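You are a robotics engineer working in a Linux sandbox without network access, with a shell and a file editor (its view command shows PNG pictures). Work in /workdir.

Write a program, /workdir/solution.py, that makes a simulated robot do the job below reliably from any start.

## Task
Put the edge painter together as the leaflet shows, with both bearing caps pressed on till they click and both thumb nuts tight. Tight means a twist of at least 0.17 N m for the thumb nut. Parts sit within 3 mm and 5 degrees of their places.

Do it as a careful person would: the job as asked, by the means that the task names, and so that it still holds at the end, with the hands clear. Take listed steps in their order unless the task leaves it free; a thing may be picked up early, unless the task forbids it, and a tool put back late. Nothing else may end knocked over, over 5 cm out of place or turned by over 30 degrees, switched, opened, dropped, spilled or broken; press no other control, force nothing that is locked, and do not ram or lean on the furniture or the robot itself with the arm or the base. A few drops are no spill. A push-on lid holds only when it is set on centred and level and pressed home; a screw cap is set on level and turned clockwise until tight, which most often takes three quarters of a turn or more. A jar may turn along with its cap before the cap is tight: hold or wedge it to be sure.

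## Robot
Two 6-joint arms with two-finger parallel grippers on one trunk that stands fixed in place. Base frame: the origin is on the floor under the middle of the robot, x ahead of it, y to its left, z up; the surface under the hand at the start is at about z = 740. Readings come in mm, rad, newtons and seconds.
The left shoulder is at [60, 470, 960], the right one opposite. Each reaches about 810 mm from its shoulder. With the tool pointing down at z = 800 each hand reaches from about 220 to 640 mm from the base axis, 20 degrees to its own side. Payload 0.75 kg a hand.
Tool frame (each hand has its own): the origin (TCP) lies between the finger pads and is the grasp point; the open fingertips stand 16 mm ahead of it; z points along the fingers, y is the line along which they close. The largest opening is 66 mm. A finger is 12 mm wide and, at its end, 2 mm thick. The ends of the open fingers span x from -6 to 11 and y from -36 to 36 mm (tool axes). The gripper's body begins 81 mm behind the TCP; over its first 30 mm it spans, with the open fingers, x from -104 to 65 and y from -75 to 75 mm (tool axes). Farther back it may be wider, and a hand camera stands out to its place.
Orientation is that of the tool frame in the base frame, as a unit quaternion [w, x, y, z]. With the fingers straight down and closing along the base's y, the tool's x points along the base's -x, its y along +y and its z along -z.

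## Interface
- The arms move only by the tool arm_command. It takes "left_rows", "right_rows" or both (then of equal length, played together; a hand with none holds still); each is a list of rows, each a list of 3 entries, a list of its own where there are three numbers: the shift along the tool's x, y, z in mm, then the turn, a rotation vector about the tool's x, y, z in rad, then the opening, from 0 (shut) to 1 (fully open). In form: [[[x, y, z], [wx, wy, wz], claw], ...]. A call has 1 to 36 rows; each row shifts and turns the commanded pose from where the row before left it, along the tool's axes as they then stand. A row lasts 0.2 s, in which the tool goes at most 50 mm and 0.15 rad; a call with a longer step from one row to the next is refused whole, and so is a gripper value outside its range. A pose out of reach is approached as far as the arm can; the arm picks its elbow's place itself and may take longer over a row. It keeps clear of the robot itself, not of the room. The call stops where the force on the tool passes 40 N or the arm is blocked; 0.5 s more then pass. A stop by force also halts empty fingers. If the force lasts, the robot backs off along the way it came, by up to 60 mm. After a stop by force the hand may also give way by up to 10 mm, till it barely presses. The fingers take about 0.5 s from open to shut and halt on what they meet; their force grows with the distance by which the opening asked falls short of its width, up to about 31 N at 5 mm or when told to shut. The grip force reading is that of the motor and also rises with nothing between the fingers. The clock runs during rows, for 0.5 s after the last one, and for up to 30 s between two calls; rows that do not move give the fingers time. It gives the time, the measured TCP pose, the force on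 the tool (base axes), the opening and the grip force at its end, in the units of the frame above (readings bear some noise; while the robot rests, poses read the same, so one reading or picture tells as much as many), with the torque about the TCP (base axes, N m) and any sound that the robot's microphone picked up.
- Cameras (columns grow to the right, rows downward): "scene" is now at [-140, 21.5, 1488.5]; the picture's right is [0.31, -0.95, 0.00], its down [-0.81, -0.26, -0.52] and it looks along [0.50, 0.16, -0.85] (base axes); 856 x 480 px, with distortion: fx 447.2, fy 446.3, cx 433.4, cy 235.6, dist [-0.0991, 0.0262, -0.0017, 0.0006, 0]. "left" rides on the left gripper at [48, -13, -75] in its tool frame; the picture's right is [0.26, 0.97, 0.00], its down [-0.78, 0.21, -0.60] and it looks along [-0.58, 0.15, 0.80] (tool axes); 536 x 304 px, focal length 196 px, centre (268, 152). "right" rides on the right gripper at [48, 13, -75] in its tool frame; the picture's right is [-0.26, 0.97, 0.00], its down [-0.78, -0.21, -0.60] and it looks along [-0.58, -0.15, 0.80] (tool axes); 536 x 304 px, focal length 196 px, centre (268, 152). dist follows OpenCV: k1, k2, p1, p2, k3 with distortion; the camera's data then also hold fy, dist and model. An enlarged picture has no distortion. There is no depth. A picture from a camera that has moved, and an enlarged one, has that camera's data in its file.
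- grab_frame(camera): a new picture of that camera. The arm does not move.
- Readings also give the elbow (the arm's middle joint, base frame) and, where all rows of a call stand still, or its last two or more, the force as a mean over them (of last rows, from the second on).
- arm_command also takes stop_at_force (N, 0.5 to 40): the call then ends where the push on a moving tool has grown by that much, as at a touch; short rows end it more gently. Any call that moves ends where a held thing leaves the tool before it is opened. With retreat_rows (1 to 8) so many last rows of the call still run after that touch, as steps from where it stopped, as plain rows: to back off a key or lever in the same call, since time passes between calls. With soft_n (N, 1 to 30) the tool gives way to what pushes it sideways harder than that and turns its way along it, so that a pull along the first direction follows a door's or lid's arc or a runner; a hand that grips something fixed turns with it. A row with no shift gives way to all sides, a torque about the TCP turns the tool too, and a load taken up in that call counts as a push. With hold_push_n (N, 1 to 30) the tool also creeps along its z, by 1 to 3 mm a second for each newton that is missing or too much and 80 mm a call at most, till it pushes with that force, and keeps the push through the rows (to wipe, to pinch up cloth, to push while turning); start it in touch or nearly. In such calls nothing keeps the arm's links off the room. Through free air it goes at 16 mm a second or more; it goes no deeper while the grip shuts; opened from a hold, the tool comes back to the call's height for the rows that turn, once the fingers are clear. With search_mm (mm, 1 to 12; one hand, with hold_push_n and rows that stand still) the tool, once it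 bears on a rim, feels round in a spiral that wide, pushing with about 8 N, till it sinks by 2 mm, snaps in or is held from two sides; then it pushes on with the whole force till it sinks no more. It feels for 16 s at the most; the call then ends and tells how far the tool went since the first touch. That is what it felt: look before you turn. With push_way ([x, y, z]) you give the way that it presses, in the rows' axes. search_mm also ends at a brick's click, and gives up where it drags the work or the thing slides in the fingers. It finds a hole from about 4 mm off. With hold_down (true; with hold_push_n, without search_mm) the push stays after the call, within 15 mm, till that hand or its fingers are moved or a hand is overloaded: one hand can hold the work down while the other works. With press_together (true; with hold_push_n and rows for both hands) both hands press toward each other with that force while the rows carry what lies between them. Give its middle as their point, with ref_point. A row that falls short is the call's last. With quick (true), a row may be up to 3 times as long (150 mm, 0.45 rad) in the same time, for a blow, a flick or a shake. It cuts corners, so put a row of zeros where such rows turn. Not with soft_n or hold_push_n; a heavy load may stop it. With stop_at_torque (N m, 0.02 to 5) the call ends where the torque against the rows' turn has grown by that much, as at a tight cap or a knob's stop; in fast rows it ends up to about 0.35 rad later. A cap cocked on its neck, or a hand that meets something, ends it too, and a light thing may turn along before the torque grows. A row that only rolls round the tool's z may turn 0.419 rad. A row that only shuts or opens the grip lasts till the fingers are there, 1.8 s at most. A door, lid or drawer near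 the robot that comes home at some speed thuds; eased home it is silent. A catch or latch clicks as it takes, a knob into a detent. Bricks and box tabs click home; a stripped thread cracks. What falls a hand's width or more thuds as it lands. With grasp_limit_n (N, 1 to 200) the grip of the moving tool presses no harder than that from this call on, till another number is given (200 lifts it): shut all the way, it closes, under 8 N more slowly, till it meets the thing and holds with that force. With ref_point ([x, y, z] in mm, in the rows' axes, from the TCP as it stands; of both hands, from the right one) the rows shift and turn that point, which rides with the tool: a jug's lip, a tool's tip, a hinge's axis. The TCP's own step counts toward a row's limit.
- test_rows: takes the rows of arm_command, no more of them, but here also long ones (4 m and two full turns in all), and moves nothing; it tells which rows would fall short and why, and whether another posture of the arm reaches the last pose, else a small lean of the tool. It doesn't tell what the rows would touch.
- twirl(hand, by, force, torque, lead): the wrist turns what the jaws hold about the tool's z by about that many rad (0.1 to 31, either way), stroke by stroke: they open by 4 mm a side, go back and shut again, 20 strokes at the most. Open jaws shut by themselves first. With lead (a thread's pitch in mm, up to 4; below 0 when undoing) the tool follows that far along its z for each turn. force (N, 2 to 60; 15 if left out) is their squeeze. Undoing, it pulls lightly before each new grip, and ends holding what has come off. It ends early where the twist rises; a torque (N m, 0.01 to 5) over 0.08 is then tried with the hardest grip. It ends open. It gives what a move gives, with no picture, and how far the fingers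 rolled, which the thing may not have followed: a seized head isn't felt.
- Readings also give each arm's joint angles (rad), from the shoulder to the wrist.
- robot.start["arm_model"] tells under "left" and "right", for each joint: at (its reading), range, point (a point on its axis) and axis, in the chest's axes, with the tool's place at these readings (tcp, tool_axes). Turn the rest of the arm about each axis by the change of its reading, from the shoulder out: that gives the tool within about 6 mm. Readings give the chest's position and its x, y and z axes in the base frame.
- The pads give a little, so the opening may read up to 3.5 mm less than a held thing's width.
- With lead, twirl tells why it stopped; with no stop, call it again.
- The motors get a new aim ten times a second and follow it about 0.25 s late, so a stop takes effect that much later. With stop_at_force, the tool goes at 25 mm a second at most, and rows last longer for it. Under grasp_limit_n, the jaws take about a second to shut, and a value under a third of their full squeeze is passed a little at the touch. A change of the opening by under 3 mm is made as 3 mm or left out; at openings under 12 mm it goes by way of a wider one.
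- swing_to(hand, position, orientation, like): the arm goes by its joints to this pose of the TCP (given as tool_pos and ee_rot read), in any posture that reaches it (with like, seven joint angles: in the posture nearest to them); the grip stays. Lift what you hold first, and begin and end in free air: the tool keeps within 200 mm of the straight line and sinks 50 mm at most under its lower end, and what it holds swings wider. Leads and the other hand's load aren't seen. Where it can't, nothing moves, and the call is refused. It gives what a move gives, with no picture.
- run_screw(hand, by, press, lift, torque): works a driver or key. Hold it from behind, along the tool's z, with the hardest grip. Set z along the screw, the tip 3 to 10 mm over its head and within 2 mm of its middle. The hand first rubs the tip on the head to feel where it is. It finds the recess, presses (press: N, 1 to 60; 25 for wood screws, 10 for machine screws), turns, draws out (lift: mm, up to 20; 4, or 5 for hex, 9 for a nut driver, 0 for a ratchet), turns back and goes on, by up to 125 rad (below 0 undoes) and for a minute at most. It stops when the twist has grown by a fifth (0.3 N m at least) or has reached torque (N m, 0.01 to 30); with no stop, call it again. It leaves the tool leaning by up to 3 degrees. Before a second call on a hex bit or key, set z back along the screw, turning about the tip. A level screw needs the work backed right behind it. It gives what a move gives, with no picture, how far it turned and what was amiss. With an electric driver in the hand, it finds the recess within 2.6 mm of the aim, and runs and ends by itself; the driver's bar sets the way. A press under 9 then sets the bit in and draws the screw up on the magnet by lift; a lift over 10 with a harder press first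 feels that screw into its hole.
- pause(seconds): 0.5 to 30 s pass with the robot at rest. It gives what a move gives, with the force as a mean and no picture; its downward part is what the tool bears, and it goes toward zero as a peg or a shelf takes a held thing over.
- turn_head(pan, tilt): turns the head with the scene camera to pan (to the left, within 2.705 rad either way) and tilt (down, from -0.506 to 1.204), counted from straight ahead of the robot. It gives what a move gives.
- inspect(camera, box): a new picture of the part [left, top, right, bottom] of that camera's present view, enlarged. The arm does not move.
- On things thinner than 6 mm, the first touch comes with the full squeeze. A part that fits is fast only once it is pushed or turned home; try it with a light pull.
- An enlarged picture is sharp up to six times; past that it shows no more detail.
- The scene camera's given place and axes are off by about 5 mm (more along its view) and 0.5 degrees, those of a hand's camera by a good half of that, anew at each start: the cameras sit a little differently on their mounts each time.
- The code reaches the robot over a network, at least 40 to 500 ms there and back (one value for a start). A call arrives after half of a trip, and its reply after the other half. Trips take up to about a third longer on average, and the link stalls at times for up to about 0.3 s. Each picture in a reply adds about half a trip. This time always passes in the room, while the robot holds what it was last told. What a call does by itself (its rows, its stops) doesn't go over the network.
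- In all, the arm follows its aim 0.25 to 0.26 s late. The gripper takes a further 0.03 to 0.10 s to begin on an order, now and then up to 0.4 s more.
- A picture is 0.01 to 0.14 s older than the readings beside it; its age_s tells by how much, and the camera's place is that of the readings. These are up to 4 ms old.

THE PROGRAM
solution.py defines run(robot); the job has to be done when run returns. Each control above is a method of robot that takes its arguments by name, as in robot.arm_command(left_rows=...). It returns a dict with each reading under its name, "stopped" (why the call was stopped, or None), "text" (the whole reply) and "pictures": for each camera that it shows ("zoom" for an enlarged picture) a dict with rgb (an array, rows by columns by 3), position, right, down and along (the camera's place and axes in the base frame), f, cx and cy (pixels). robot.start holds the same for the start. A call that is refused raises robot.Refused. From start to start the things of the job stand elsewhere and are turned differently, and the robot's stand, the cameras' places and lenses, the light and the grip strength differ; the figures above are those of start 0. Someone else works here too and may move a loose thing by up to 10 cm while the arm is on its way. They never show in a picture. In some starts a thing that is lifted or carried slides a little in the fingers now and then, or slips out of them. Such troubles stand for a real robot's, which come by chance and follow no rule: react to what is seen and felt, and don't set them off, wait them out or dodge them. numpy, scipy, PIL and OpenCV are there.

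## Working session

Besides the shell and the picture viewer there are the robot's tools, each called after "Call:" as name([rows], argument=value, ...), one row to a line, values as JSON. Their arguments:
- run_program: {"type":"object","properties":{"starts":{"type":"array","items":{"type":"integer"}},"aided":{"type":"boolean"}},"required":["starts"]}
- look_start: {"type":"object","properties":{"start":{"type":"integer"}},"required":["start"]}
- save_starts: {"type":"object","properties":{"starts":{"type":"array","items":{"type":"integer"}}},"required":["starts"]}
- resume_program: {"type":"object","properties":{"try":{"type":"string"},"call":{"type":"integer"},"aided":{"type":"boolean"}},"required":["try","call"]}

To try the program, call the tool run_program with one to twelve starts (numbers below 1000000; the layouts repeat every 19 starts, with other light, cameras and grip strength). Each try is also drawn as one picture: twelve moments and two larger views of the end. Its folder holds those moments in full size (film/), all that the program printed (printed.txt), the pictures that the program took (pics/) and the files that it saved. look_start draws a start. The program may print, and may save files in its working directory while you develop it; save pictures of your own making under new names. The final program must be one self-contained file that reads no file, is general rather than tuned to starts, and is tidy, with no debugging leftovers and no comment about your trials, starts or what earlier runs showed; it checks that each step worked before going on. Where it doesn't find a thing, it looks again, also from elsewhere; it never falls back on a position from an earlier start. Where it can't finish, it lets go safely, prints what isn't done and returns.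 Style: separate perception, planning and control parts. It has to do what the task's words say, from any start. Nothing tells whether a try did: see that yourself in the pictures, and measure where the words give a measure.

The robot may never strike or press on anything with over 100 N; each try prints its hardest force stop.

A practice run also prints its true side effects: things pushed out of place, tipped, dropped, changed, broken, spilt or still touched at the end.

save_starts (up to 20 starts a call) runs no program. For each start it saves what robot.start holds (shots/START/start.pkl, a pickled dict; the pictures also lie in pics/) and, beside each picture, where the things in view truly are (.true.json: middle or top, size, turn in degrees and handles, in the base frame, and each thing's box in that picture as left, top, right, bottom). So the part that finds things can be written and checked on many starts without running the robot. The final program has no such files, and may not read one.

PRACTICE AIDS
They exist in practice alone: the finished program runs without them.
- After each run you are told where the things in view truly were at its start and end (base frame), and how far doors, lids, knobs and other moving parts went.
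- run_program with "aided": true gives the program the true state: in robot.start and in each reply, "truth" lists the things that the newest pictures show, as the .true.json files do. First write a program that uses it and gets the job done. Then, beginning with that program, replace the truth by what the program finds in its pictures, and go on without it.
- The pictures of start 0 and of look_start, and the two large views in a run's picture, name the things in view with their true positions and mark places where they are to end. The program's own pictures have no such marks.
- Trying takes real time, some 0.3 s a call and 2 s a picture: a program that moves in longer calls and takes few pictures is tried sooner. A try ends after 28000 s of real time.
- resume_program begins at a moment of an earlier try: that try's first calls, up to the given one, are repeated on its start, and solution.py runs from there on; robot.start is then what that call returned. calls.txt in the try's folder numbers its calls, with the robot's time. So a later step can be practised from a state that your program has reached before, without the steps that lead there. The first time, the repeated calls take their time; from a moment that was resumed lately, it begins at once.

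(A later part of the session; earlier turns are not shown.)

```bash
cd /workdir; ls runs/003_start1 runs/003_start1/pics; head -c 3500 runs/003_start1/printed.txt; cat runs/003_start1/calls.txt
```

```text
runs/003_start1:
calls.txt
film
film.png
pics
printed.txt
solution.py

runs/003_start1/pics:
000_left.json
000_left.png
000_right.json
000_right.png
000_scene.json
000_scene.png
004_scene.json
004_scene.png
005_zoom.json
005_zoom.png
006_zoom.json
006_zoom.png
007_zoom.json
007_zoom.png
008_zoom.json
008_zoom.png
009_zoom.json
009_zoom.png
010_zoom.json
010_zoom.png
011_zoom.json
011_zoom.png
012_zoom.json
012_zoom.png
013_zoom.json
013_zoom.png
014_zoom.json
014_zoom.png
015_zoom.json
015_zoom.png
016_zoom.json
016_zoom.png
017_zoom.json
017_zoom.png
018_zoom.json
018_zoom.png
019_zoom.json
019_zoom.png
020_zoom.json
020_zoom.png
021_zoom.json
021_zoom.png
['Refused', 'start']
clock: 1.9
left_tool_pos: [409.3, 298.3, 1069.3]
left_ee_rot: [-0.005, 0.001, 1.0, 0.003]
left_contact_force: [-0.7, 0.4, -0.9]
left_wrist_torque: [0.03, 0.0, 0.05]
left_finger_gap: 66.0
left_finger_force: 0.1
left_joint angles: [0.457, 0.11, 0.0, 1.403, -0.002, 1.642, 0.456]
left_elbow: [143.0, 429.0, 1252.0]
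right_tool_pos: [352.0, -378.7, 1041.9]
right_ee_rot: [-0.014, -0.001, 1.0, -0.005]
right_contact_force: [3.0, 1.3, 1.4]
right_wrist_torque: [-0.03, 0.07, -0.01]
right_finger_gap: 66.0
right_finger_force: 0.0
right_joint angles: [0.305, -0.154, 0.0, 1.805, -0.002, 1.52, 0.302]
right_elbow: [72.2, -466.0, 1266.1]
chest position: [0.0, 0.1, 959.8]
chest axes: [[1.0, -0.0001, 0.0], [0.0001, 1.0, 0.0], [0.0, 0.0, 1.0]]
head pan, tilt: [-0.035, 1.002]
clock: 3.2
left_tool_pos: [352.4, 419.0, 1043.4]
left_ee_rot: [-0.014, 0.003, 1.0, 0.003]
left_contact_force: [2.8, -0.7, 0.5]
left_wrist_torque: [0.02, 0.08, -0.02]
left_finger_gap: 66.0
left_finger_force: 0.0
left_joint angles: [0.175, -0.185, 0.0, 1.833, -0.002, 1.524, 0.168]
left_elbow: [62.9, 468.9, 1265.9]
right_tool_pos: [351.6, -379.0, 1041.5]
right_ee_rot: [-0.014, 0.0, 1.0, -0.005]
right_contact_force: [2.0, 0.5, 0.5]
right_wrist_torque: [-0.04, 0.05, 0.0]
right_finger_gap: 66.0
right_finger_force: 0.0
right_joint angles: [0.304, -0.155, 0.0, 1.808, -0.002, 1.52, 0.302]
right_elbow: [72.2, -466.0, 1266.1]
chest position: [0.0, 0.1, 959.8]
chest axes: [[1.0, 0.0001, 0.0], [-0.0001, 1.0, 0.0], [0.0, 0.0, 1.0]]
head pan, tilt: [-0.035, 1.002]
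clock: 4.4
left_tool_pos: [351.4, 419.3, 1042.3]
left_ee_rot: [-0.014, 0.003, 1.0, 0.003]
left_contact_force: [3.5, -1.0, 1.6]
left_wrist_torque: [0.04, 0.07, 0.01]
left_finger_gap: 66.0
left_finger_force: 0.0
left_joint angles: [0.173, -0.188, 0.0, 1.838, -0.002, 1.522, 0.168]
left_elbow: [61.9, 470.1, 1266.1]
right_tool_pos: [351.5, -379.2, 1041.5]
right_ee_rot: [-0.014, 0.0, 1.0, -0.005]
right_contact_force: [2.6, 1.3, -0.2]
right_wrist_torque: [-0.01, 0.03, -0.02]
right_finger_gap: 66.0
right_finger_force: 0.0
right_joint angles: [0.304, -0.155, 0.0, 1.808, -0.002, 1.52, 0.302]
right_elbow: [72.2, -466.0, 1266.1]
chest position: [0.0, 0.1, 959.8]
chest axes: [[1.0, 0.0, 0.0], [0.0, 1.0, 0.0], [0.0, 0.0, 1.0]]
head pan, tilt: [-0.002, 0.799] dict_keys([])
taken
3.14 times; it has an f, cx and cy of its own {'position': array([-1.2380e+02, -1.0000e-01,  1.5054e+03]), 'right': array([-0.0014, -1.    ,  0.    ]), 'down': array([-0.7167,  0.001 , -0.6974]), 'along': array([ 0.6974, -0.001 , -0.7167]), 'f': 1304.4, 'cx': 500.3, 'cy': 407.8, 'age_s': 0.017, 'rgb': (479, 856, 3)}
{'name': 'edge painter frame', 'centre': [400.0, 95.0, 772.0], 'size': [160.0, 84.0, 65.0], 'yaw': 173.0, 'tilt': 0, 'foot_top_z': [740.0, 805.0]}
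{'name': 'paint trough', 'centre': [498.0, 245.0, 751.0], 'size': [56.0, 36.0, 22.0], 'yaw': 34.0, 'tilt': 0, 'foot_top_z': [740.0, 762.0]}
{'name': 'paint roller', 'centre': [402.0, 231.0, 764.0], 'size': [32.0, 56.0, 32.0], 'yaw': -66.0, 'tilt': 9, 'foot_top_z': [746.0, 782.0]}
{'name': 'paint wiper', 'centre': [227.0, 136.0, 751.0], 'size': [17.0, 29.0, 22.0], 'yaw': -139.0, 'tilt': 0, 'foot_top_z': [740.0, 762.0]}
{'name': 'guide deck', 'centre': [427.0, -96.0, 748.0], 'size': [152.0, 81.0, 17.0], 'yaw': 54.0, 'tilt': 0, 'foot_top_z': [740.0, 757.0]}
{'name': 'bearing cap', 'centre': [495.0, 179.0, 745.0], 'size': [30.0, 10.0, 12.0], 'yaw': -14.0, 'tilt': 90, 'foot_top_z': [740.0, 750.0]}
{'name': 'bear1 1.9 s swing_to
2 3.2 s swing_to
3 4.4 s turn_head
4 4.5 s grab_frame
5 4.7 s inspect
6 4.8 s inspect
7 4.9 s inspect
8 5.1 s inspect
9 5.2 s inspect
10 5.3 s inspect
11 5.4 s inspect
12 5.6 s inspect
13 5.7 s inspect
14 5.8 s inspect
15 5.9 s inspect
16 6.1 s inspect
17 6.4 s inspect
18 6.5 s inspect
19 6.7 s inspect
20 6.8 s inspect
21 6.9 s inspect
```

View /workdir/runs/003_start1/film.png

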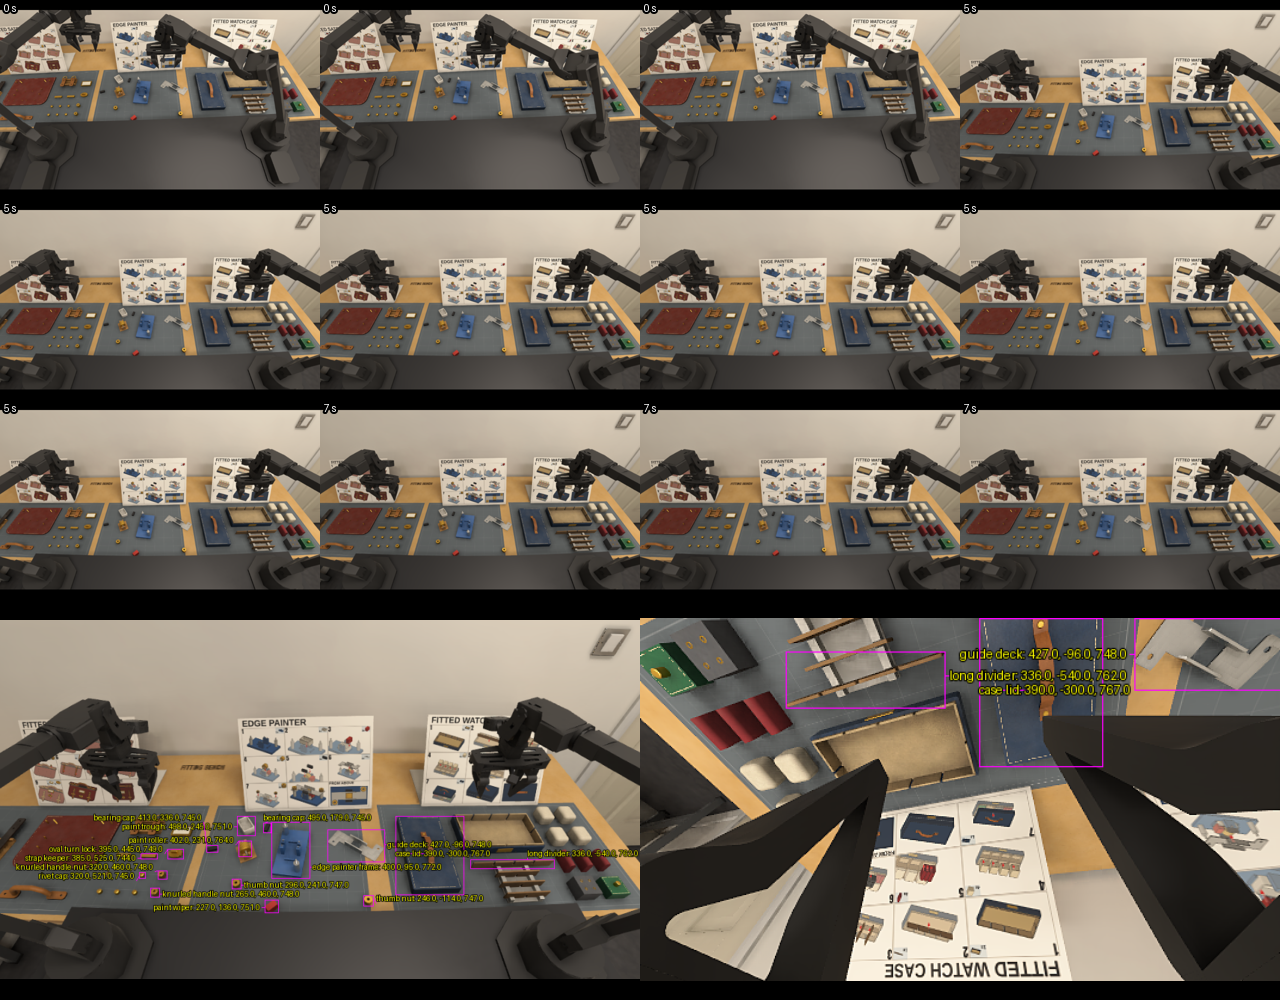

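View /workdir/runs/003_start1/pics/005_zoom.png

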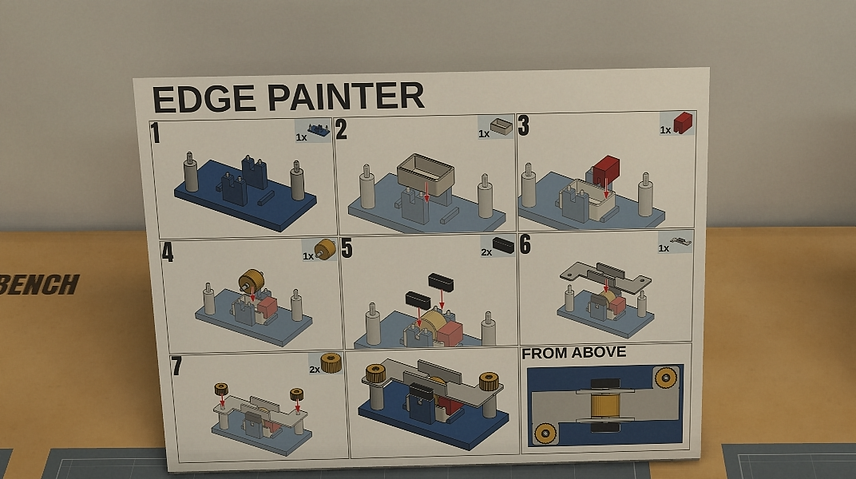

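```bash
cd /workdir; mkdir -p v; cat > mont.py <<'EOF'
import sys,cv2,numpy as np
def mont(files,out,cols=2,scale=1.0,crop=None):
    ims=[cv2.imread(f) if isinstance(f,str) else f for f in files]
    if crop: ims=[i[crop[1]:crop[3],crop[0]:crop[2]] for i in ims]
    ims=[cv2.resize(i,None,fx=scale,fy=scale,interpolation=cv2.INTER_CUBIC if scale>1 else cv2.INTER_AREA) for i in ims]
    h=max(i.shape[0] for i in ims);w=max(i.shape[1] for i in ims)
    rows=(len(ims)+cols-1)//cols
    M=np.zeros((rows*h,cols*w,3),np.uint8)
    for k,i in enumerate(ims):
        M[(k//cols)*h:(k//cols)*h+i.shape[0],(k%cols)*w:(k%cols)*w+i.shape[1]]=i
    cv2.imwrite(out,M)
if __name__=='__main__':
    mont(sys.argv[4:],sys.argv[1],int(sys.argv[2]),float(sys.argv[3]))
EOF
P=runs/003_start1/pics
python3 mont.py v/a.png 2 1 $P/006_zoom.png $P/009_zoom.png $P/012_zoom.png $P/007_zoom.png
python3 mont.py v/b.png 2 1 $P/010_zoom.png $P/013_zoom.png $P/008_zoom.png $P/011_zoom.png
```

```text
(no output)
```

View /workdir/v/a.png

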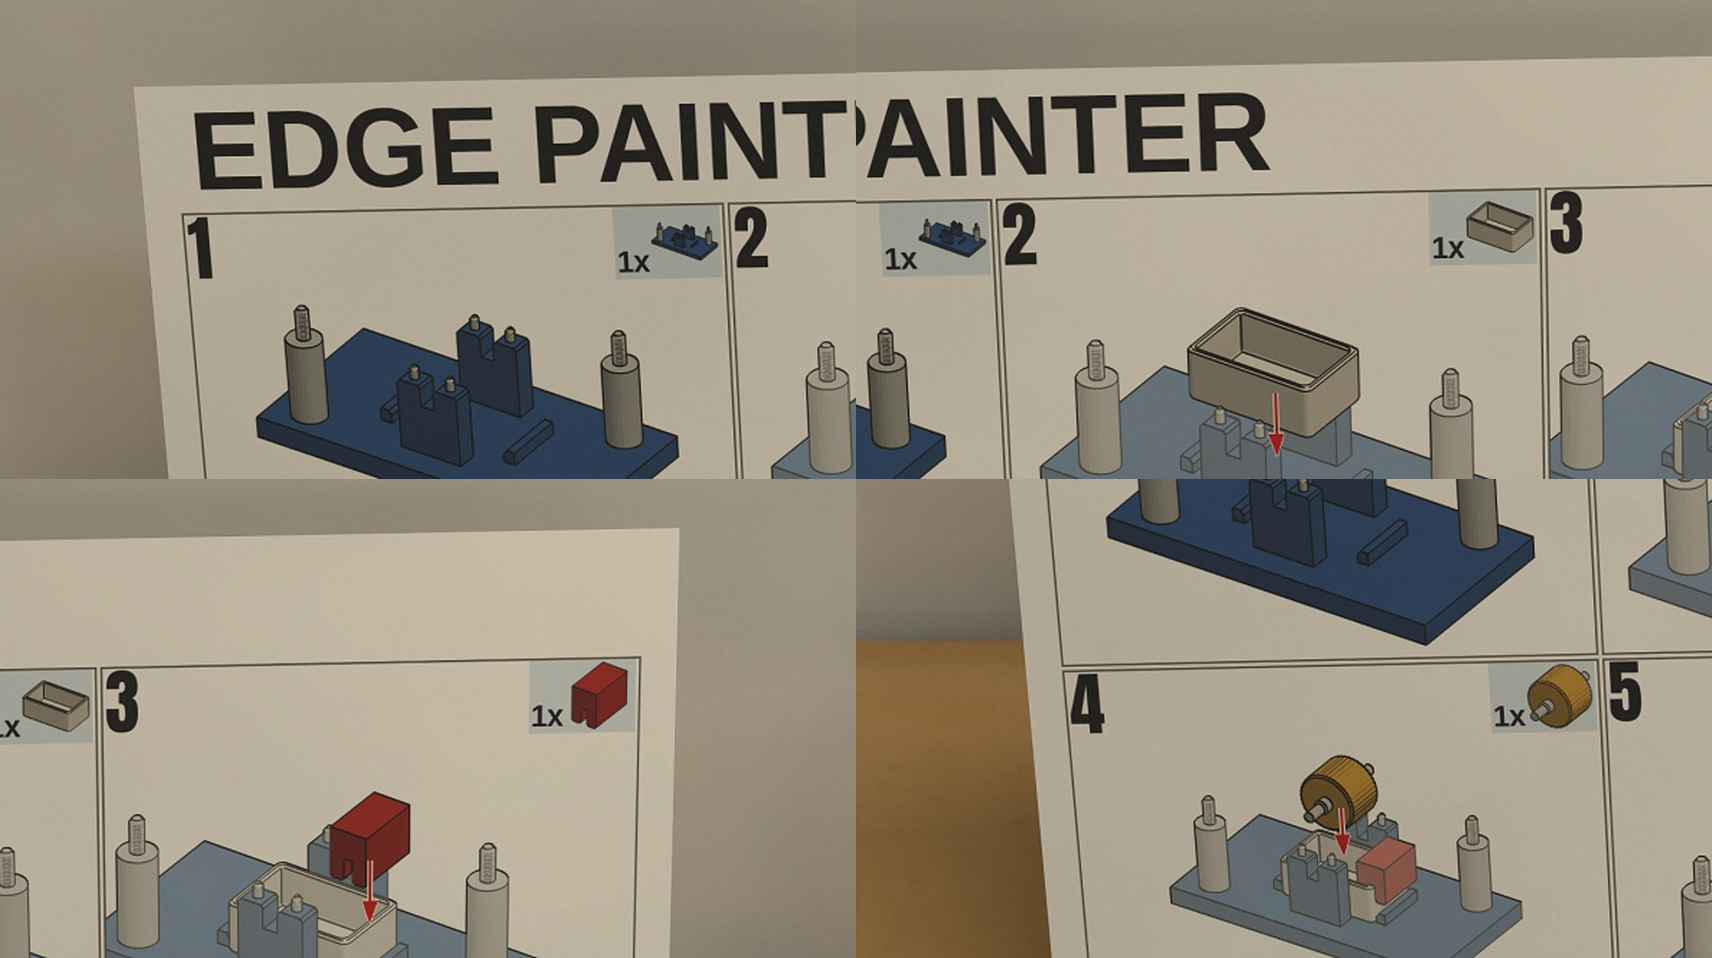

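View /workdir/v/b.png

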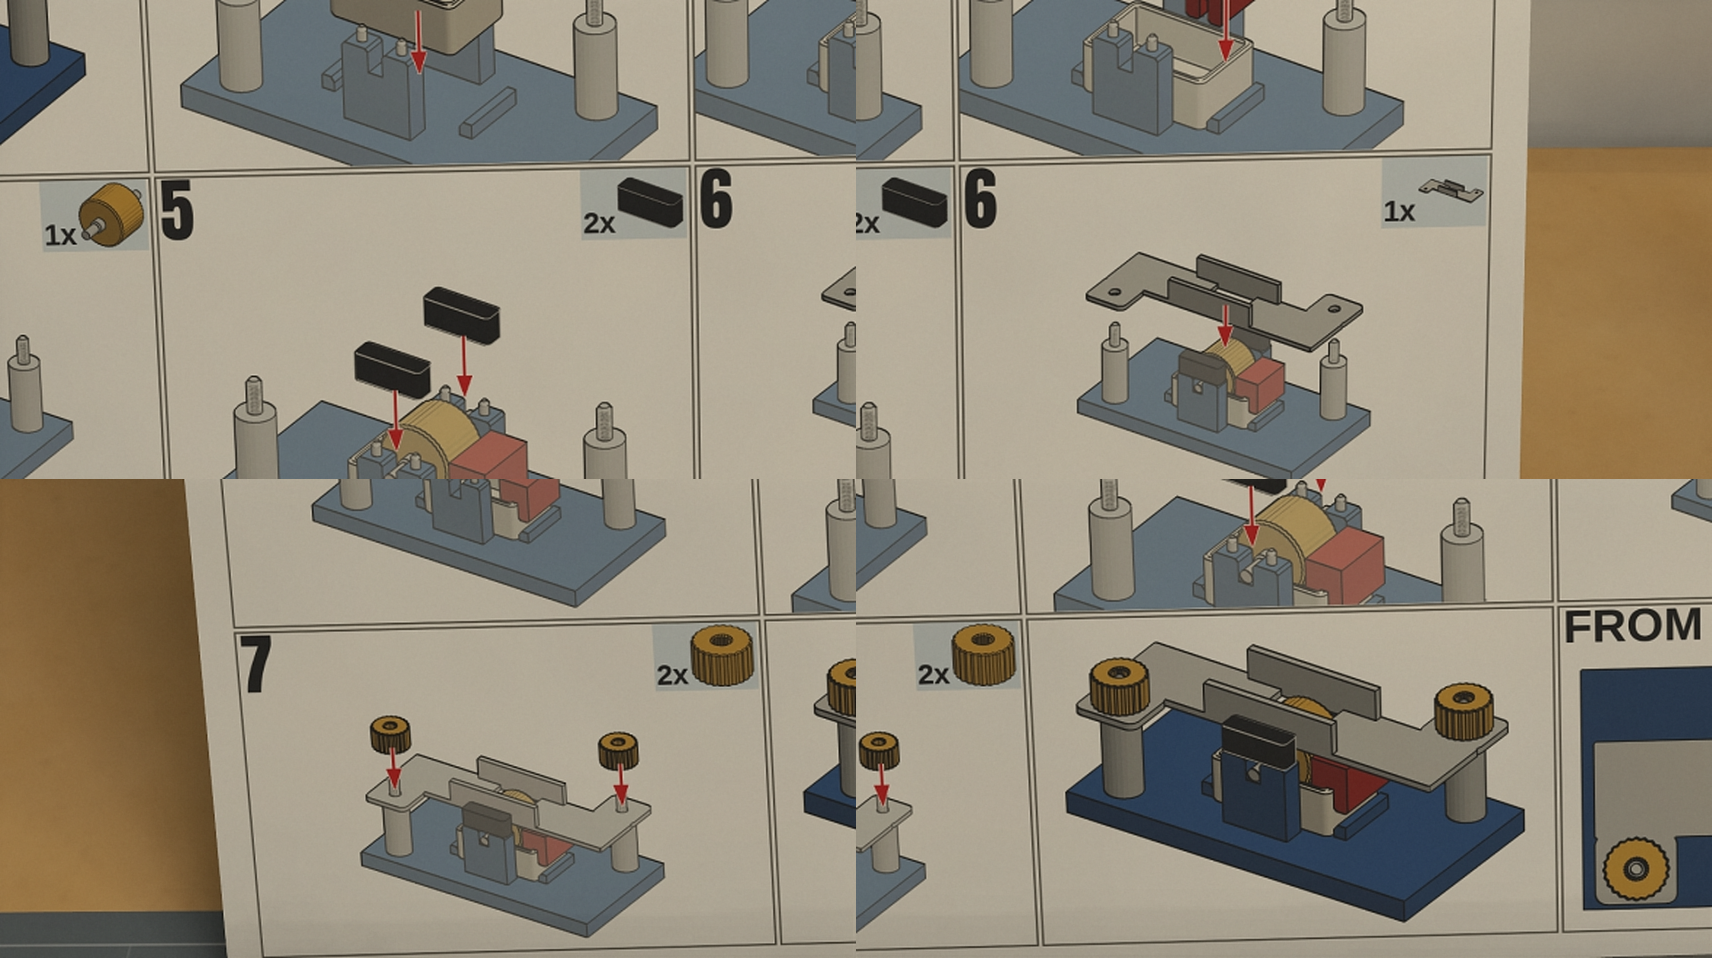

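```bash
cd /workdir; P=runs/003_start1/pics
python3 mont.py v/a.png 2 1 $P/014_zoom.png $P/015_zoom.png $P/016_zoom.png $P/017_zoom.png
python3 mont.py v/b.png 2 1 $P/018_zoom.png $P/019_zoom.png $P/020_zoom.png $P/021_zoom.png
```

```text
(no output)
```

View /workdir/v/a.png

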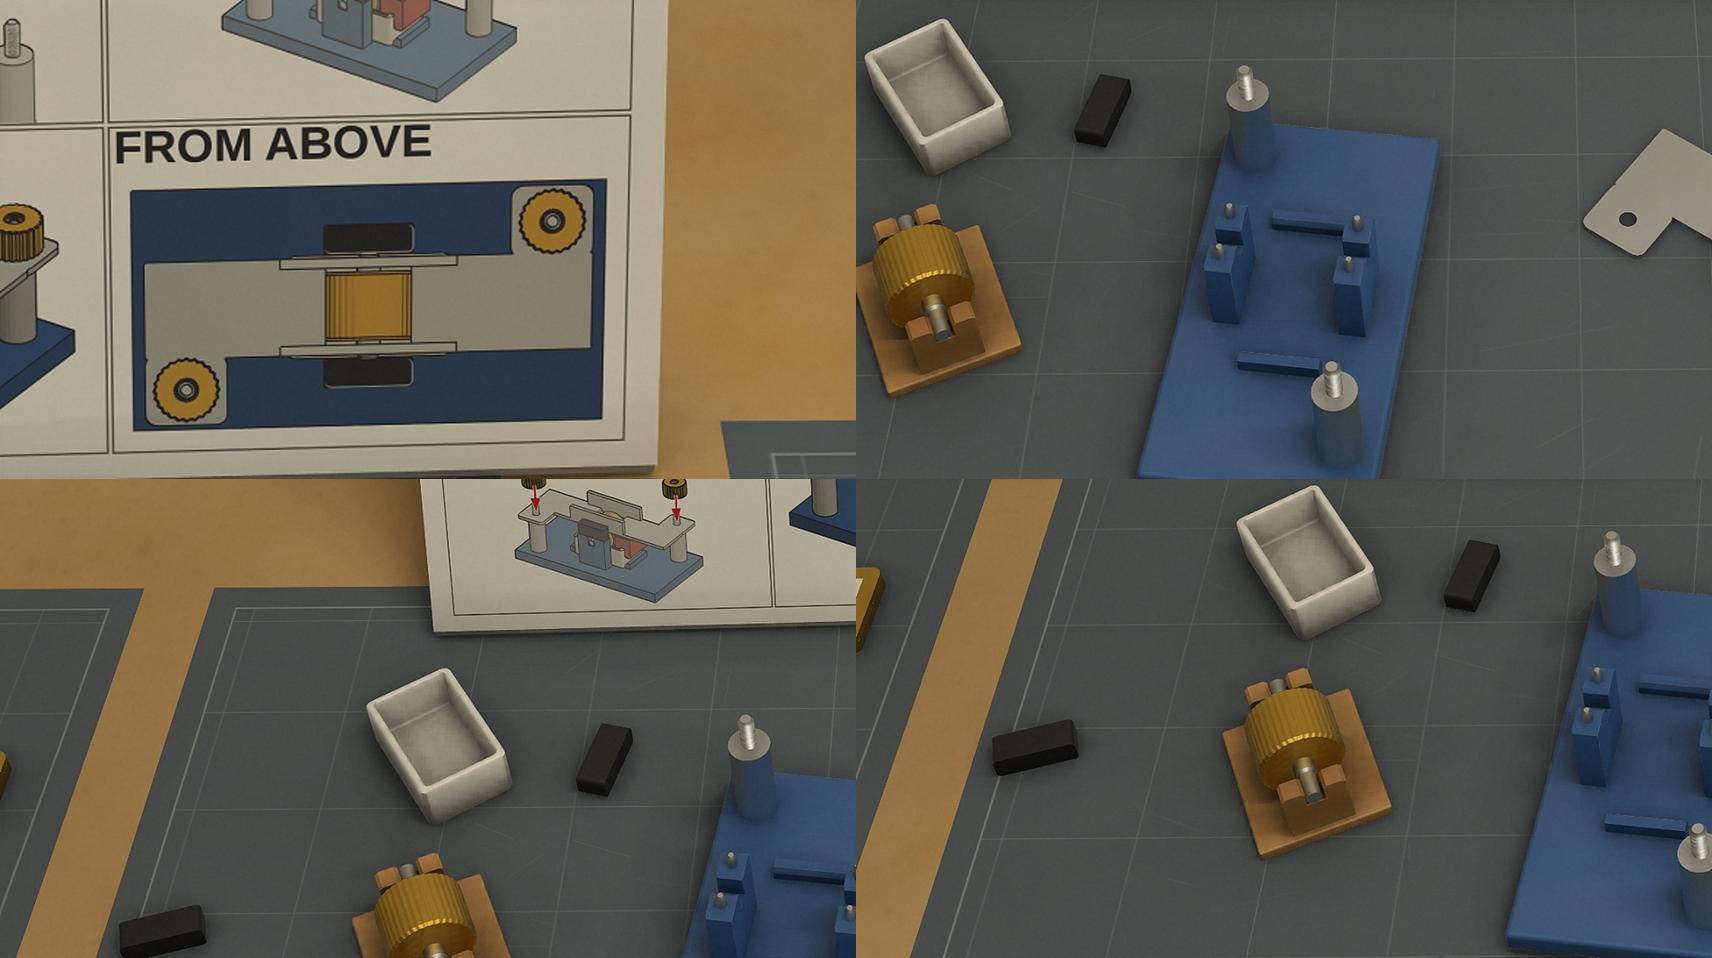

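View /workdir/v/b.png

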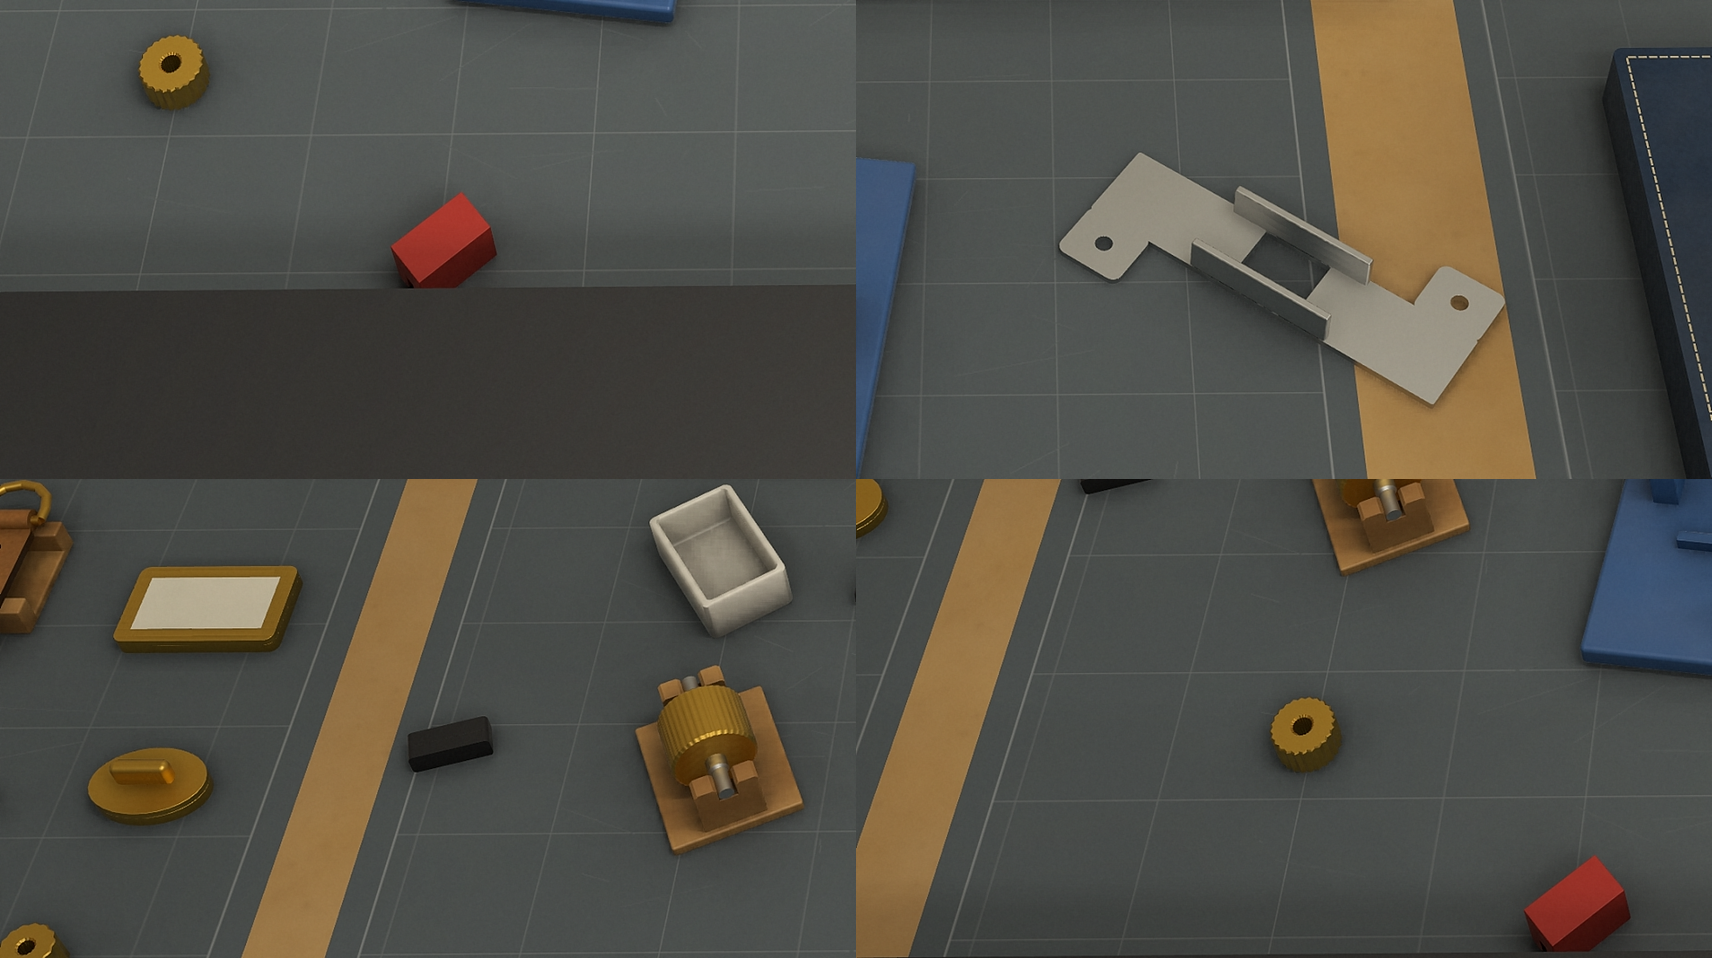

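```bash
cd /workdir; python3 -c "
import json,pickle
import numpy as np
np.set_printoptions(suppress=True,linewidth=200)
names=['edge painter frame','paint trough','paint roller','paint wiper','guide deck','bearing cap','thumb nut']
for i in range(19):
    s=pickle.load(open(f'shots/{i}/start.pkl','rb'))
    L=np.array(s['arm_model']['left']['point'][1])+s['chest position'];R=np.array(s['arm_model']['right']['point'][1])+s['chest position']
    seen={}
    for c in ['scene','left','right']:
        for t in json.load(open(f'shots/{i}/pics/000_{c}.true.json'))['things']:
            seen[(t['name'],tuple(t['centre']))]=t
    o=[]
    for n in names:
        for k,t in seen.items():
            if k[0]==n: o.append('%s %d/%d'%(n.split()[-1],np.hypot(*(L-t['centre'])[:2]),np.hypot(*(R-t['centre'])[:2])))
    print(i,L,R,' | '.join(o))
    print('     ',[(k[0],k[1][:2]) for k in seen if k[0] not in names and 'cradle' not in k[0]])
"; python3 mont.py v/a.png 2 1 shots/2/pics/000_scene.png shots/9/pics/000_scene.png shots/4/pics/000_scene.png shots/17/pics/000_scene.png
```

```text
0 [ 59.9 470.  960.2] [  59.9 -470.   960.2] frame 520/661 | trough 413/864 | roller 353/799 | wiper 420/628 | deck 685/548 | cap 801/450 | cap 393/613 | nut 653/643 | nut 716/403
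      [('oval turn lock', (395.0, 395.0)), ('knurled handle nut', (320.0, 410.0)), ('knurled handle nut', (265.0, 410.0)), ('case lid', (390.0, -350.0)), ('name card frame', (480.0, 400.0)), ('rivet cap', (320.0, 471.0))]
1 [ 60.  470.1 959.8] [  60.  -469.9  959.8] frame 506/659 | trough 492/838 | roller 417/779 | wiper 373/628 | deck 674/523 | cap 523/781 | cap 377/879 | nut 328/749 | nut 612/401
      [('oval turn lock', (395.0, 445.0)), ('name card frame', (480.0, 450.0)), ('case lid', (390.0, -300.0)), ('knurled handle nut', (320.0, 460.0)), ('edge painter leaflet', (666.0, 52.0)), ('knurled handle nut', (265.0, 460.0))]
2 [ 60.  470.1 959.8] [  60.  -469.9  959.8] frame 560/667 | trough 720/733 | roller 509/777 | wiper 593/552 | deck 839/539 | cap 686/830 | cap 678/603 | nut 686/515 | nut 757/480
      [('knurled handle nut', (365.0, 360.0)), ('knurled handle nut', (420.0, 360.0))]
3 [ 59.9 469.8 960. ] [  59.9 -470.2  960. ] frame 519/668 | trough 497/830 | roller 324/739 | wiper 604/427 | deck 745/474 | cap 441/605 | cap 736/383 | nut 655/575 | nut 603/476
      [('case lid', (390.0, -350.0)), ('oval turn lock', (395.0, 395.0)), ('knurled handle nut', (320.0, 410.0)), ('edge painter leaflet', (682.0, 53.0)), ('knurled handle nut', (265.0, 410.0)), ('name card frame', (480.0, 400.0))]
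4 [ 60.  469.9 960. ] [  60.  -470.1  960. ] frame 691/436 | trough 642/589 | roller 456/595 | wiper 772/350 | deck 888/486 | cap 559/437 | cap 540/634 | nut 787/556 | nut 589/680
      [('oval turn lock', (395.0, 245.0)), ('case lid', (390.0, -500.0)), ('knurled handle nut', (320.0, 260.0)), ('knurled handle nut', (265.0, 260.0)), ('name card frame', (480.0, 250.0)), ('edge painter leaflet', (703.0, -95.0))]
5 [ 59.9 469.9 960. ] [  59.9 -470.1  960. ] frame 583/600 | trough 379/706 | roller 477/762 | wiper 574/787 | deck 701/464 | cap 377/640 | cap 728/630 | nut 489/646 | nut 457/564
      [('oval turn lock', (395.0, 345.0)), ('knurled handle nut', (320.0, 360.0)), ('knurled handle nut', (265.0, 360.0)), ('name card frame', (480.0, 350.0)), ('edge painter leaflet', (677.0, 85.0)), ('rivet cap', (320.0, 421.0))]
6 [ 60.  469.9 960.1] [  60.  -470.1  960.1] frame 587/612 | trough 537/856 | roller 451/737 | wiper 546/781 | deck 742/397 | cap 622/404 | cap 680/672 | nut 729/540 | nut 539/458
      [('case lid', (390.0, -400.0)), ('knurled handle nut', (265.0, 360.0)), ('knurled handle nut', (320.0, 360.0)), ('oval turn lock', (395.0, 345.0)), ('edge painter leaflet', (700.0, -82.0)), ('rivet cap', (265.0, 421.0))]
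7 [ 60.  470.  960.1] [  60.  -470.   960.1] frame 552/583 | trough 424/777 | roller 392/668 | wiper 525/767 | deck 799/447 | cap 696/630 | cap 710/570 | nut 818/344 | nut 636/414
      [('case lid', (390.0, -400.0)), ('knurled handle nut', (265.0, 360.0)), ('knurled handle nut', (320.0, 360.0)), ('oval turn lock', (395.0, 345.0))]
8 [ 60.  469.9 960. ] [  60.  -470.1  960. ] frame 533/634 | trough 659/640 | roller 354/705 | wiper 453/599 | deck 751/495 | cap 395/793 | cap 500/826 | nut 471/529 | nut 698/317
      [('case lid', (390.0, -350.0)), ('oval turn lock', (395.0, 395.0)), ('knurled handle nut', (320.0, 410.0)), ('name card frame', (480.0, 400.0)), ('knurled handle nut', (265.0, 410.0)), ('edge painter leaflet', (684.0, 82.0))]
9 [ 60.1 470.  960. ] [  60.1 -470.   960. ] frame 650/678 | trough 676/776 | roller 584/809 | wiper 798/685 | deck 770/524 | cap 643/459 | cap 724/385 | nut 555/553 | nut 540/655
      [('knurled handle nut', (365.0, 360.0)), ('knurled handle nut', (420.0, 360.0)), ('case lid', (490.0, -400.0)), ('oval turn lock', (495.0, 345.0)), ('rivet cap', (365.0, 421.0)), ('rivet cap', (420.0, 421.0))]
10 [ 59.9 470.  959.8] [  59.9 -470.   959.8] frame 647/660 | trough 483/750 | roller 409/642 | wiper 631/440 | deck 731/537 | cap 495/590 | cap 695/358 | nut 839/498 | nut 593/536
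      [('case lid', (440.0, -400.0)), ('knurled handle nut', (370.0, 360.0)), ('knurled handle nut', (315.0, 360.0)), ('oval turn lock', (445.0, 345.0)), ('name card frame', (530.0, 350.0)), ('rivet cap', (370.0, 421.0))]
11 [ 60.  470.  959.9] [  60.  -470.   959.9] frame 580/795 | trough 539/926 | roller 482/733 | wiper 668/702 | deck 620/542 | cap 524/657 | cap 350/771 | nut 778/522 | nut 659/436
      [('oval turn lock', (445.0, 395.0)), ('knurled handle nut', (370.0, 410.0)), ('knurled handle nut', (315.0, 410.0)), ('name card frame', (530.0, 400.0)), ('rivet cap', (370.0, 471.0)), ('strap keeper', (435.0, 475.0))]
12 [ 59.9 469.9 960. ] [  59.9 -470.1  960. ] frame 501/663 | trough 513/830 | roller 372/678 | wiper 493/935 | deck 762/483 | cap 628/639 | cap 578/557 | nut 641/415 | nut 609/713
      [('oval turn lock', (395.0, 395.0)), ('knurled handle nut', (320.0, 410.0)), ('name card frame', (480.0, 400.0)), ('knurled handle nut', (265.0, 410.0)), ('edge painter leaflet', (684.0, 125.0)), ('strap keeper', (385.0, 475.0))]
13 [ 60.1 470.  959.9] [  60.1 -470.   959.9] frame 616/698 | trough 558/550 | roller 489/766 | wiper 425/886 | deck 742/621 | cap 826/531 | cap 439/687 | nut 643/542 | nut 696/455
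      [('knurled handle nut', (370.0, 410.0)), ('oval turn lock', (445.0, 395.0)), ('knurled handle nut', (315.0, 410.0)), ('case lid', (440.0, -350.0)), ('name card frame', (530.0, 400.0)), ('rivet cap', (370.0, 471.0))]
14 [ 60.  469.8 959.9] [  60.  -470.2  959.9] frame 615/645 | trough 590/796 | roller 486/750 | wiper 647/719 | deck 813/486 | cap 511/575 | cap 683/429 | nut 537/595 | nut 615/511
      [('knurled handle nut', (315.0, 360.0)), ('knurled handle nut', (370.0, 360.0)), ('oval turn lock', (445.0, 345.0)), ('rivet cap', (315.0, 421.0)), ('rivet cap', (370.0, 421.0)), ('name card frame', (530.0, 350.0))]
15 [ 60.  470.  960.2] [  60.  -470.   960.2] frame 615/630 | trough 629/845 | roller 461/720 | wiper 473/611 | deck 751/524 | cap 701/746 | cap 484/816 | nut 670/459 | nut 839/482
      [('knurled handle nut', (365.0, 360.0)), ('knurled handle nut', (420.0, 360.0)), ('oval turn lock', (495.0, 345.0)), ('rivet cap', (365.0, 421.0)), ('rivet cap', (420.0, 421.0)), ('strap keeper', (485.0, 425.0))]
16 [ 59.9 470.  960. ] [  59.9 -470.   960. ] frame 493/706 | trough 387/697 | roller 296/775 | wiper 428/927 | deck 714/602 | cap 557/540 | cap 726/452 | nut 602/727 | nut 633/498
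      [('oval turn lock', (395.0, 445.0)), ('case lid', (390.0, -300.0)), ('edge painter leaflet', (714.0, 128.0)), ('name card frame', (480.0, 450.0)), ('knurled handle nut', (320.0, 460.0)), ('knurled handle nut', (265.0, 460.0))]
17 [ 60.1 470.1 959.9] [  60.1 -469.9  959.9] frame 607/686 | trough 466/950 | roller 551/864 | wiper 487/756 | deck 782/620 | cap 353/765 | cap 634/468 | nut 460/715 | nut 697/549
      [('case lid', (490.0, -300.0))]
18 [ 59.9 469.9 959.9] [  59.9 -470.1  959.9] frame 615/645 | trough 649/732 | roller 487/644 | wiper 727/328 | deck 825/528 | cap 522/564 | cap 480/773 | nut 538/806 | nut 661/433
      [('knurled handle nut', (315.0, 360.0)), ('knurled handle nut', (370.0, 360.0)), ('oval turn lock', (445.0, 345.0)), ('name card frame', (530.0, 350.0)), ('rivet cap', (315.0, 421.0)), ('rivet cap', (370.0, 421.0))]
```

View /workdir/v/a.png

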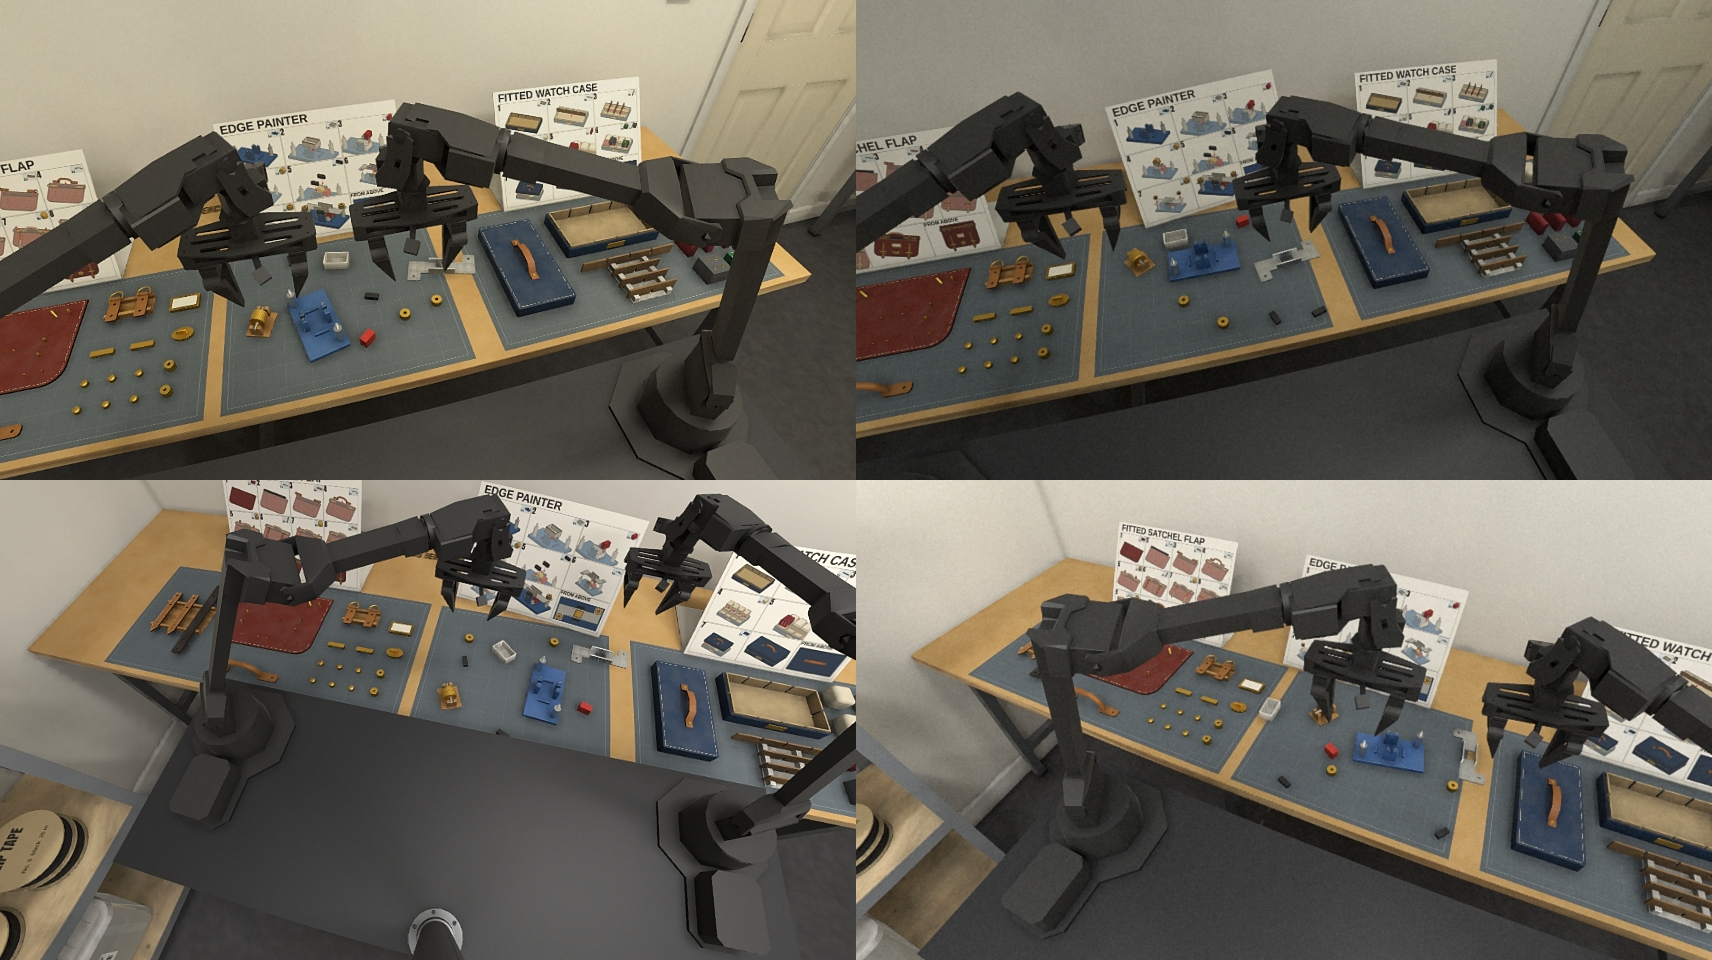

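```bash
cd /workdir; mkdir -p dev; cat > dev/base0.py <<'EOF'
import numpy as np, pickle, time
from scipy.spatial.transform import Rotation as Rot
np.set_printoptions(suppress=True,precision=2,linewidth=200)
def q2R(q): return Rot.from_quat([q[1],q[2],q[3],q[0]]).as_matrix()
def R2q(R):
    q=Rot.from_matrix(R).as_quat(); return [float(q[3]),float(q[0]),float(q[1]),float(q[2])]
def rv(v): return Rot.from_rotvec(v).as_matrix()
def logR(R): return Rot.from_matrix(R).as_rotvec()
DOWN=np.diag([-1.,1.,-1.])
def down(yaw=0,pitch=0,roll=0):
    return rv([0,0,np.radians(yaw)])@DOWN@rv([0,np.radians(pitch),0])@rv([np.radians(roll),0,0])
class Log:
    def __init__(s,robot): s.r=robot; s.log=[]; s.start=robot.start; s.n=0; s.last=robot.start
    def __getattr__(s,n):
        def f(**k):
            r=getattr(s.r,n)(**k); s.n+=1
            s.log.append((s.n,n,k,{a:(b if a!='pictures' else {c:{x:y for x,y in p.items() if x!='rgb'} for c,p in b.items()}) for a,b in r.items()}))
            if 'left_tool_pos' in r: s.last=r
            return r
        return f
    def save(s): pickle.dump(s.log,open('log.pkl','wb'))
class Arm:
    def __init__(s,rb,h):
        s.rb=rb;s.h=h;s.p,s.R=s.pose();s.claw=1.0
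    def pose(s):
        r=s.rb.last
        return np.array(r[s.h+'_tool_pos']),q2R(r[s.h+'_ee_rot'])
    def swing(s,p,R):
        r=s.rb.swing_to(hand=s.h,position=[float(x) for x in p],orientation=R2q(R)); s.p=np.array(p,float);s.R=R;return r
    def move(s,p=None,R=None,claw=None,step=40,rstep=0.12,extra=0,**k):
        p=s.p if p is None else np.array(p,float); R=s.R if R is None else R
        if claw is not None: s.claw=claw
        w=logR(s.R.T@R); n=int(max(1,np.ceil(np.linalg.norm(p-s.p)/step),np.ceil(np.linalg.norm(w)/rstep)))
        rows=[];Rc=s.R;d=(p-s.p)/n
        for i in range(n):
            rows.append([[float(x) for x in Rc.T@d],[float(x) for x in w/n],s.claw]);Rc=Rc@rv(w/n)
        rows+=[[[0,0,0],[0,0,0],s.claw]]*extra
        r=s.rb.arm_command(**{s.h+'_rows':rows},**k); s.p=p;s.R=R
        return r
    def show(s,tag=''):
        p,R=s.pose();r=s.rb.last
        print(s.rb.n,tag,'t=%.1f'%r['clock'],'cmd',s.p,'err',p-s.p,'rot',np.degrees(logR(R@s.R.T)),'F',r[s.h+'_contact_force'],'T',r[s.h+'_wrist_torque'],'gap',r[s.h+'_finger_gap'],r[s.h+'_finger_force'],'q',r[s.h+'_joint angles'],r['stopped'] or '')
EOF
cat > dev/e1.py <<'EOF'
def run(robot):
    rb=Log(robot)
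    try: main(rb)
    finally: rb.save()
def main(rb):
    L=Arm(rb,'left');R=Arm(rb,'right')
    R.swing([350,-380,1050],down())
    t=time.time()
    r=L.move([380,200,950],down());L.show();print(r['text'],r['pictures'].keys(),time.time()-t)
    for i in range(3):
        t=time.time();r=L.move();L.show('zero');print(time.time()-t)
    r=L.move([380,95,860]);L.show()
    rb.grab_frame(camera='left')
    r=rb.inspect(camera='left',box=[0,0,536,304]);print(r['text'])
    r=rb.inspect(camera='left',box=[134,0,402,152]);print(r['text'])
    for d in ([1,0,0],[1,0,0],[1,0,0],[1,0,0],[1,0,0],[1,0,0],[-1,0,0],[-1,0,0],[-1,0,0],[-1,0,0],[-1,0,0],[-1,0,0],[0,2,0],[0,2,0],[0,2,0],[0,2,0],[0,-2,0],[0,-2,0],[0,-2,0],[0,-2,0],[0,0,2],[0,0,2],[0,0,2],[0,0,2],[0,0,-2],[0,0,-2],[0,0,-2],[0,0,-2]):
        L.move(L.p+d);L.show()
    L.move(claw=0,extra=3);L.show()
    rb.grab_frame(camera='left')
    r=rb.inspect(camera='left',box=[134,0,402,152]);print(r['text'])
    L.move(claw=1,extra=3);L.show()
    # cap at 413,336 yaw -74
    L.move([413,336,860],down(-74-90));L.show()
    for yaw in (-74+90,-74-90):
        L.swing([413,336,860],down(yaw));L.show()
        L.move([413,336,790]);L.show()
        rb.grab_frame(camera='left')
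        r=rb.inspect(camera='left',box=[178,40,358,140]);print(r['text'])
        L.move([413,336,860]);L.show()
EOF
cat dev/base0.py dev/e1.py > solution.py
```

```text
(no output)
```

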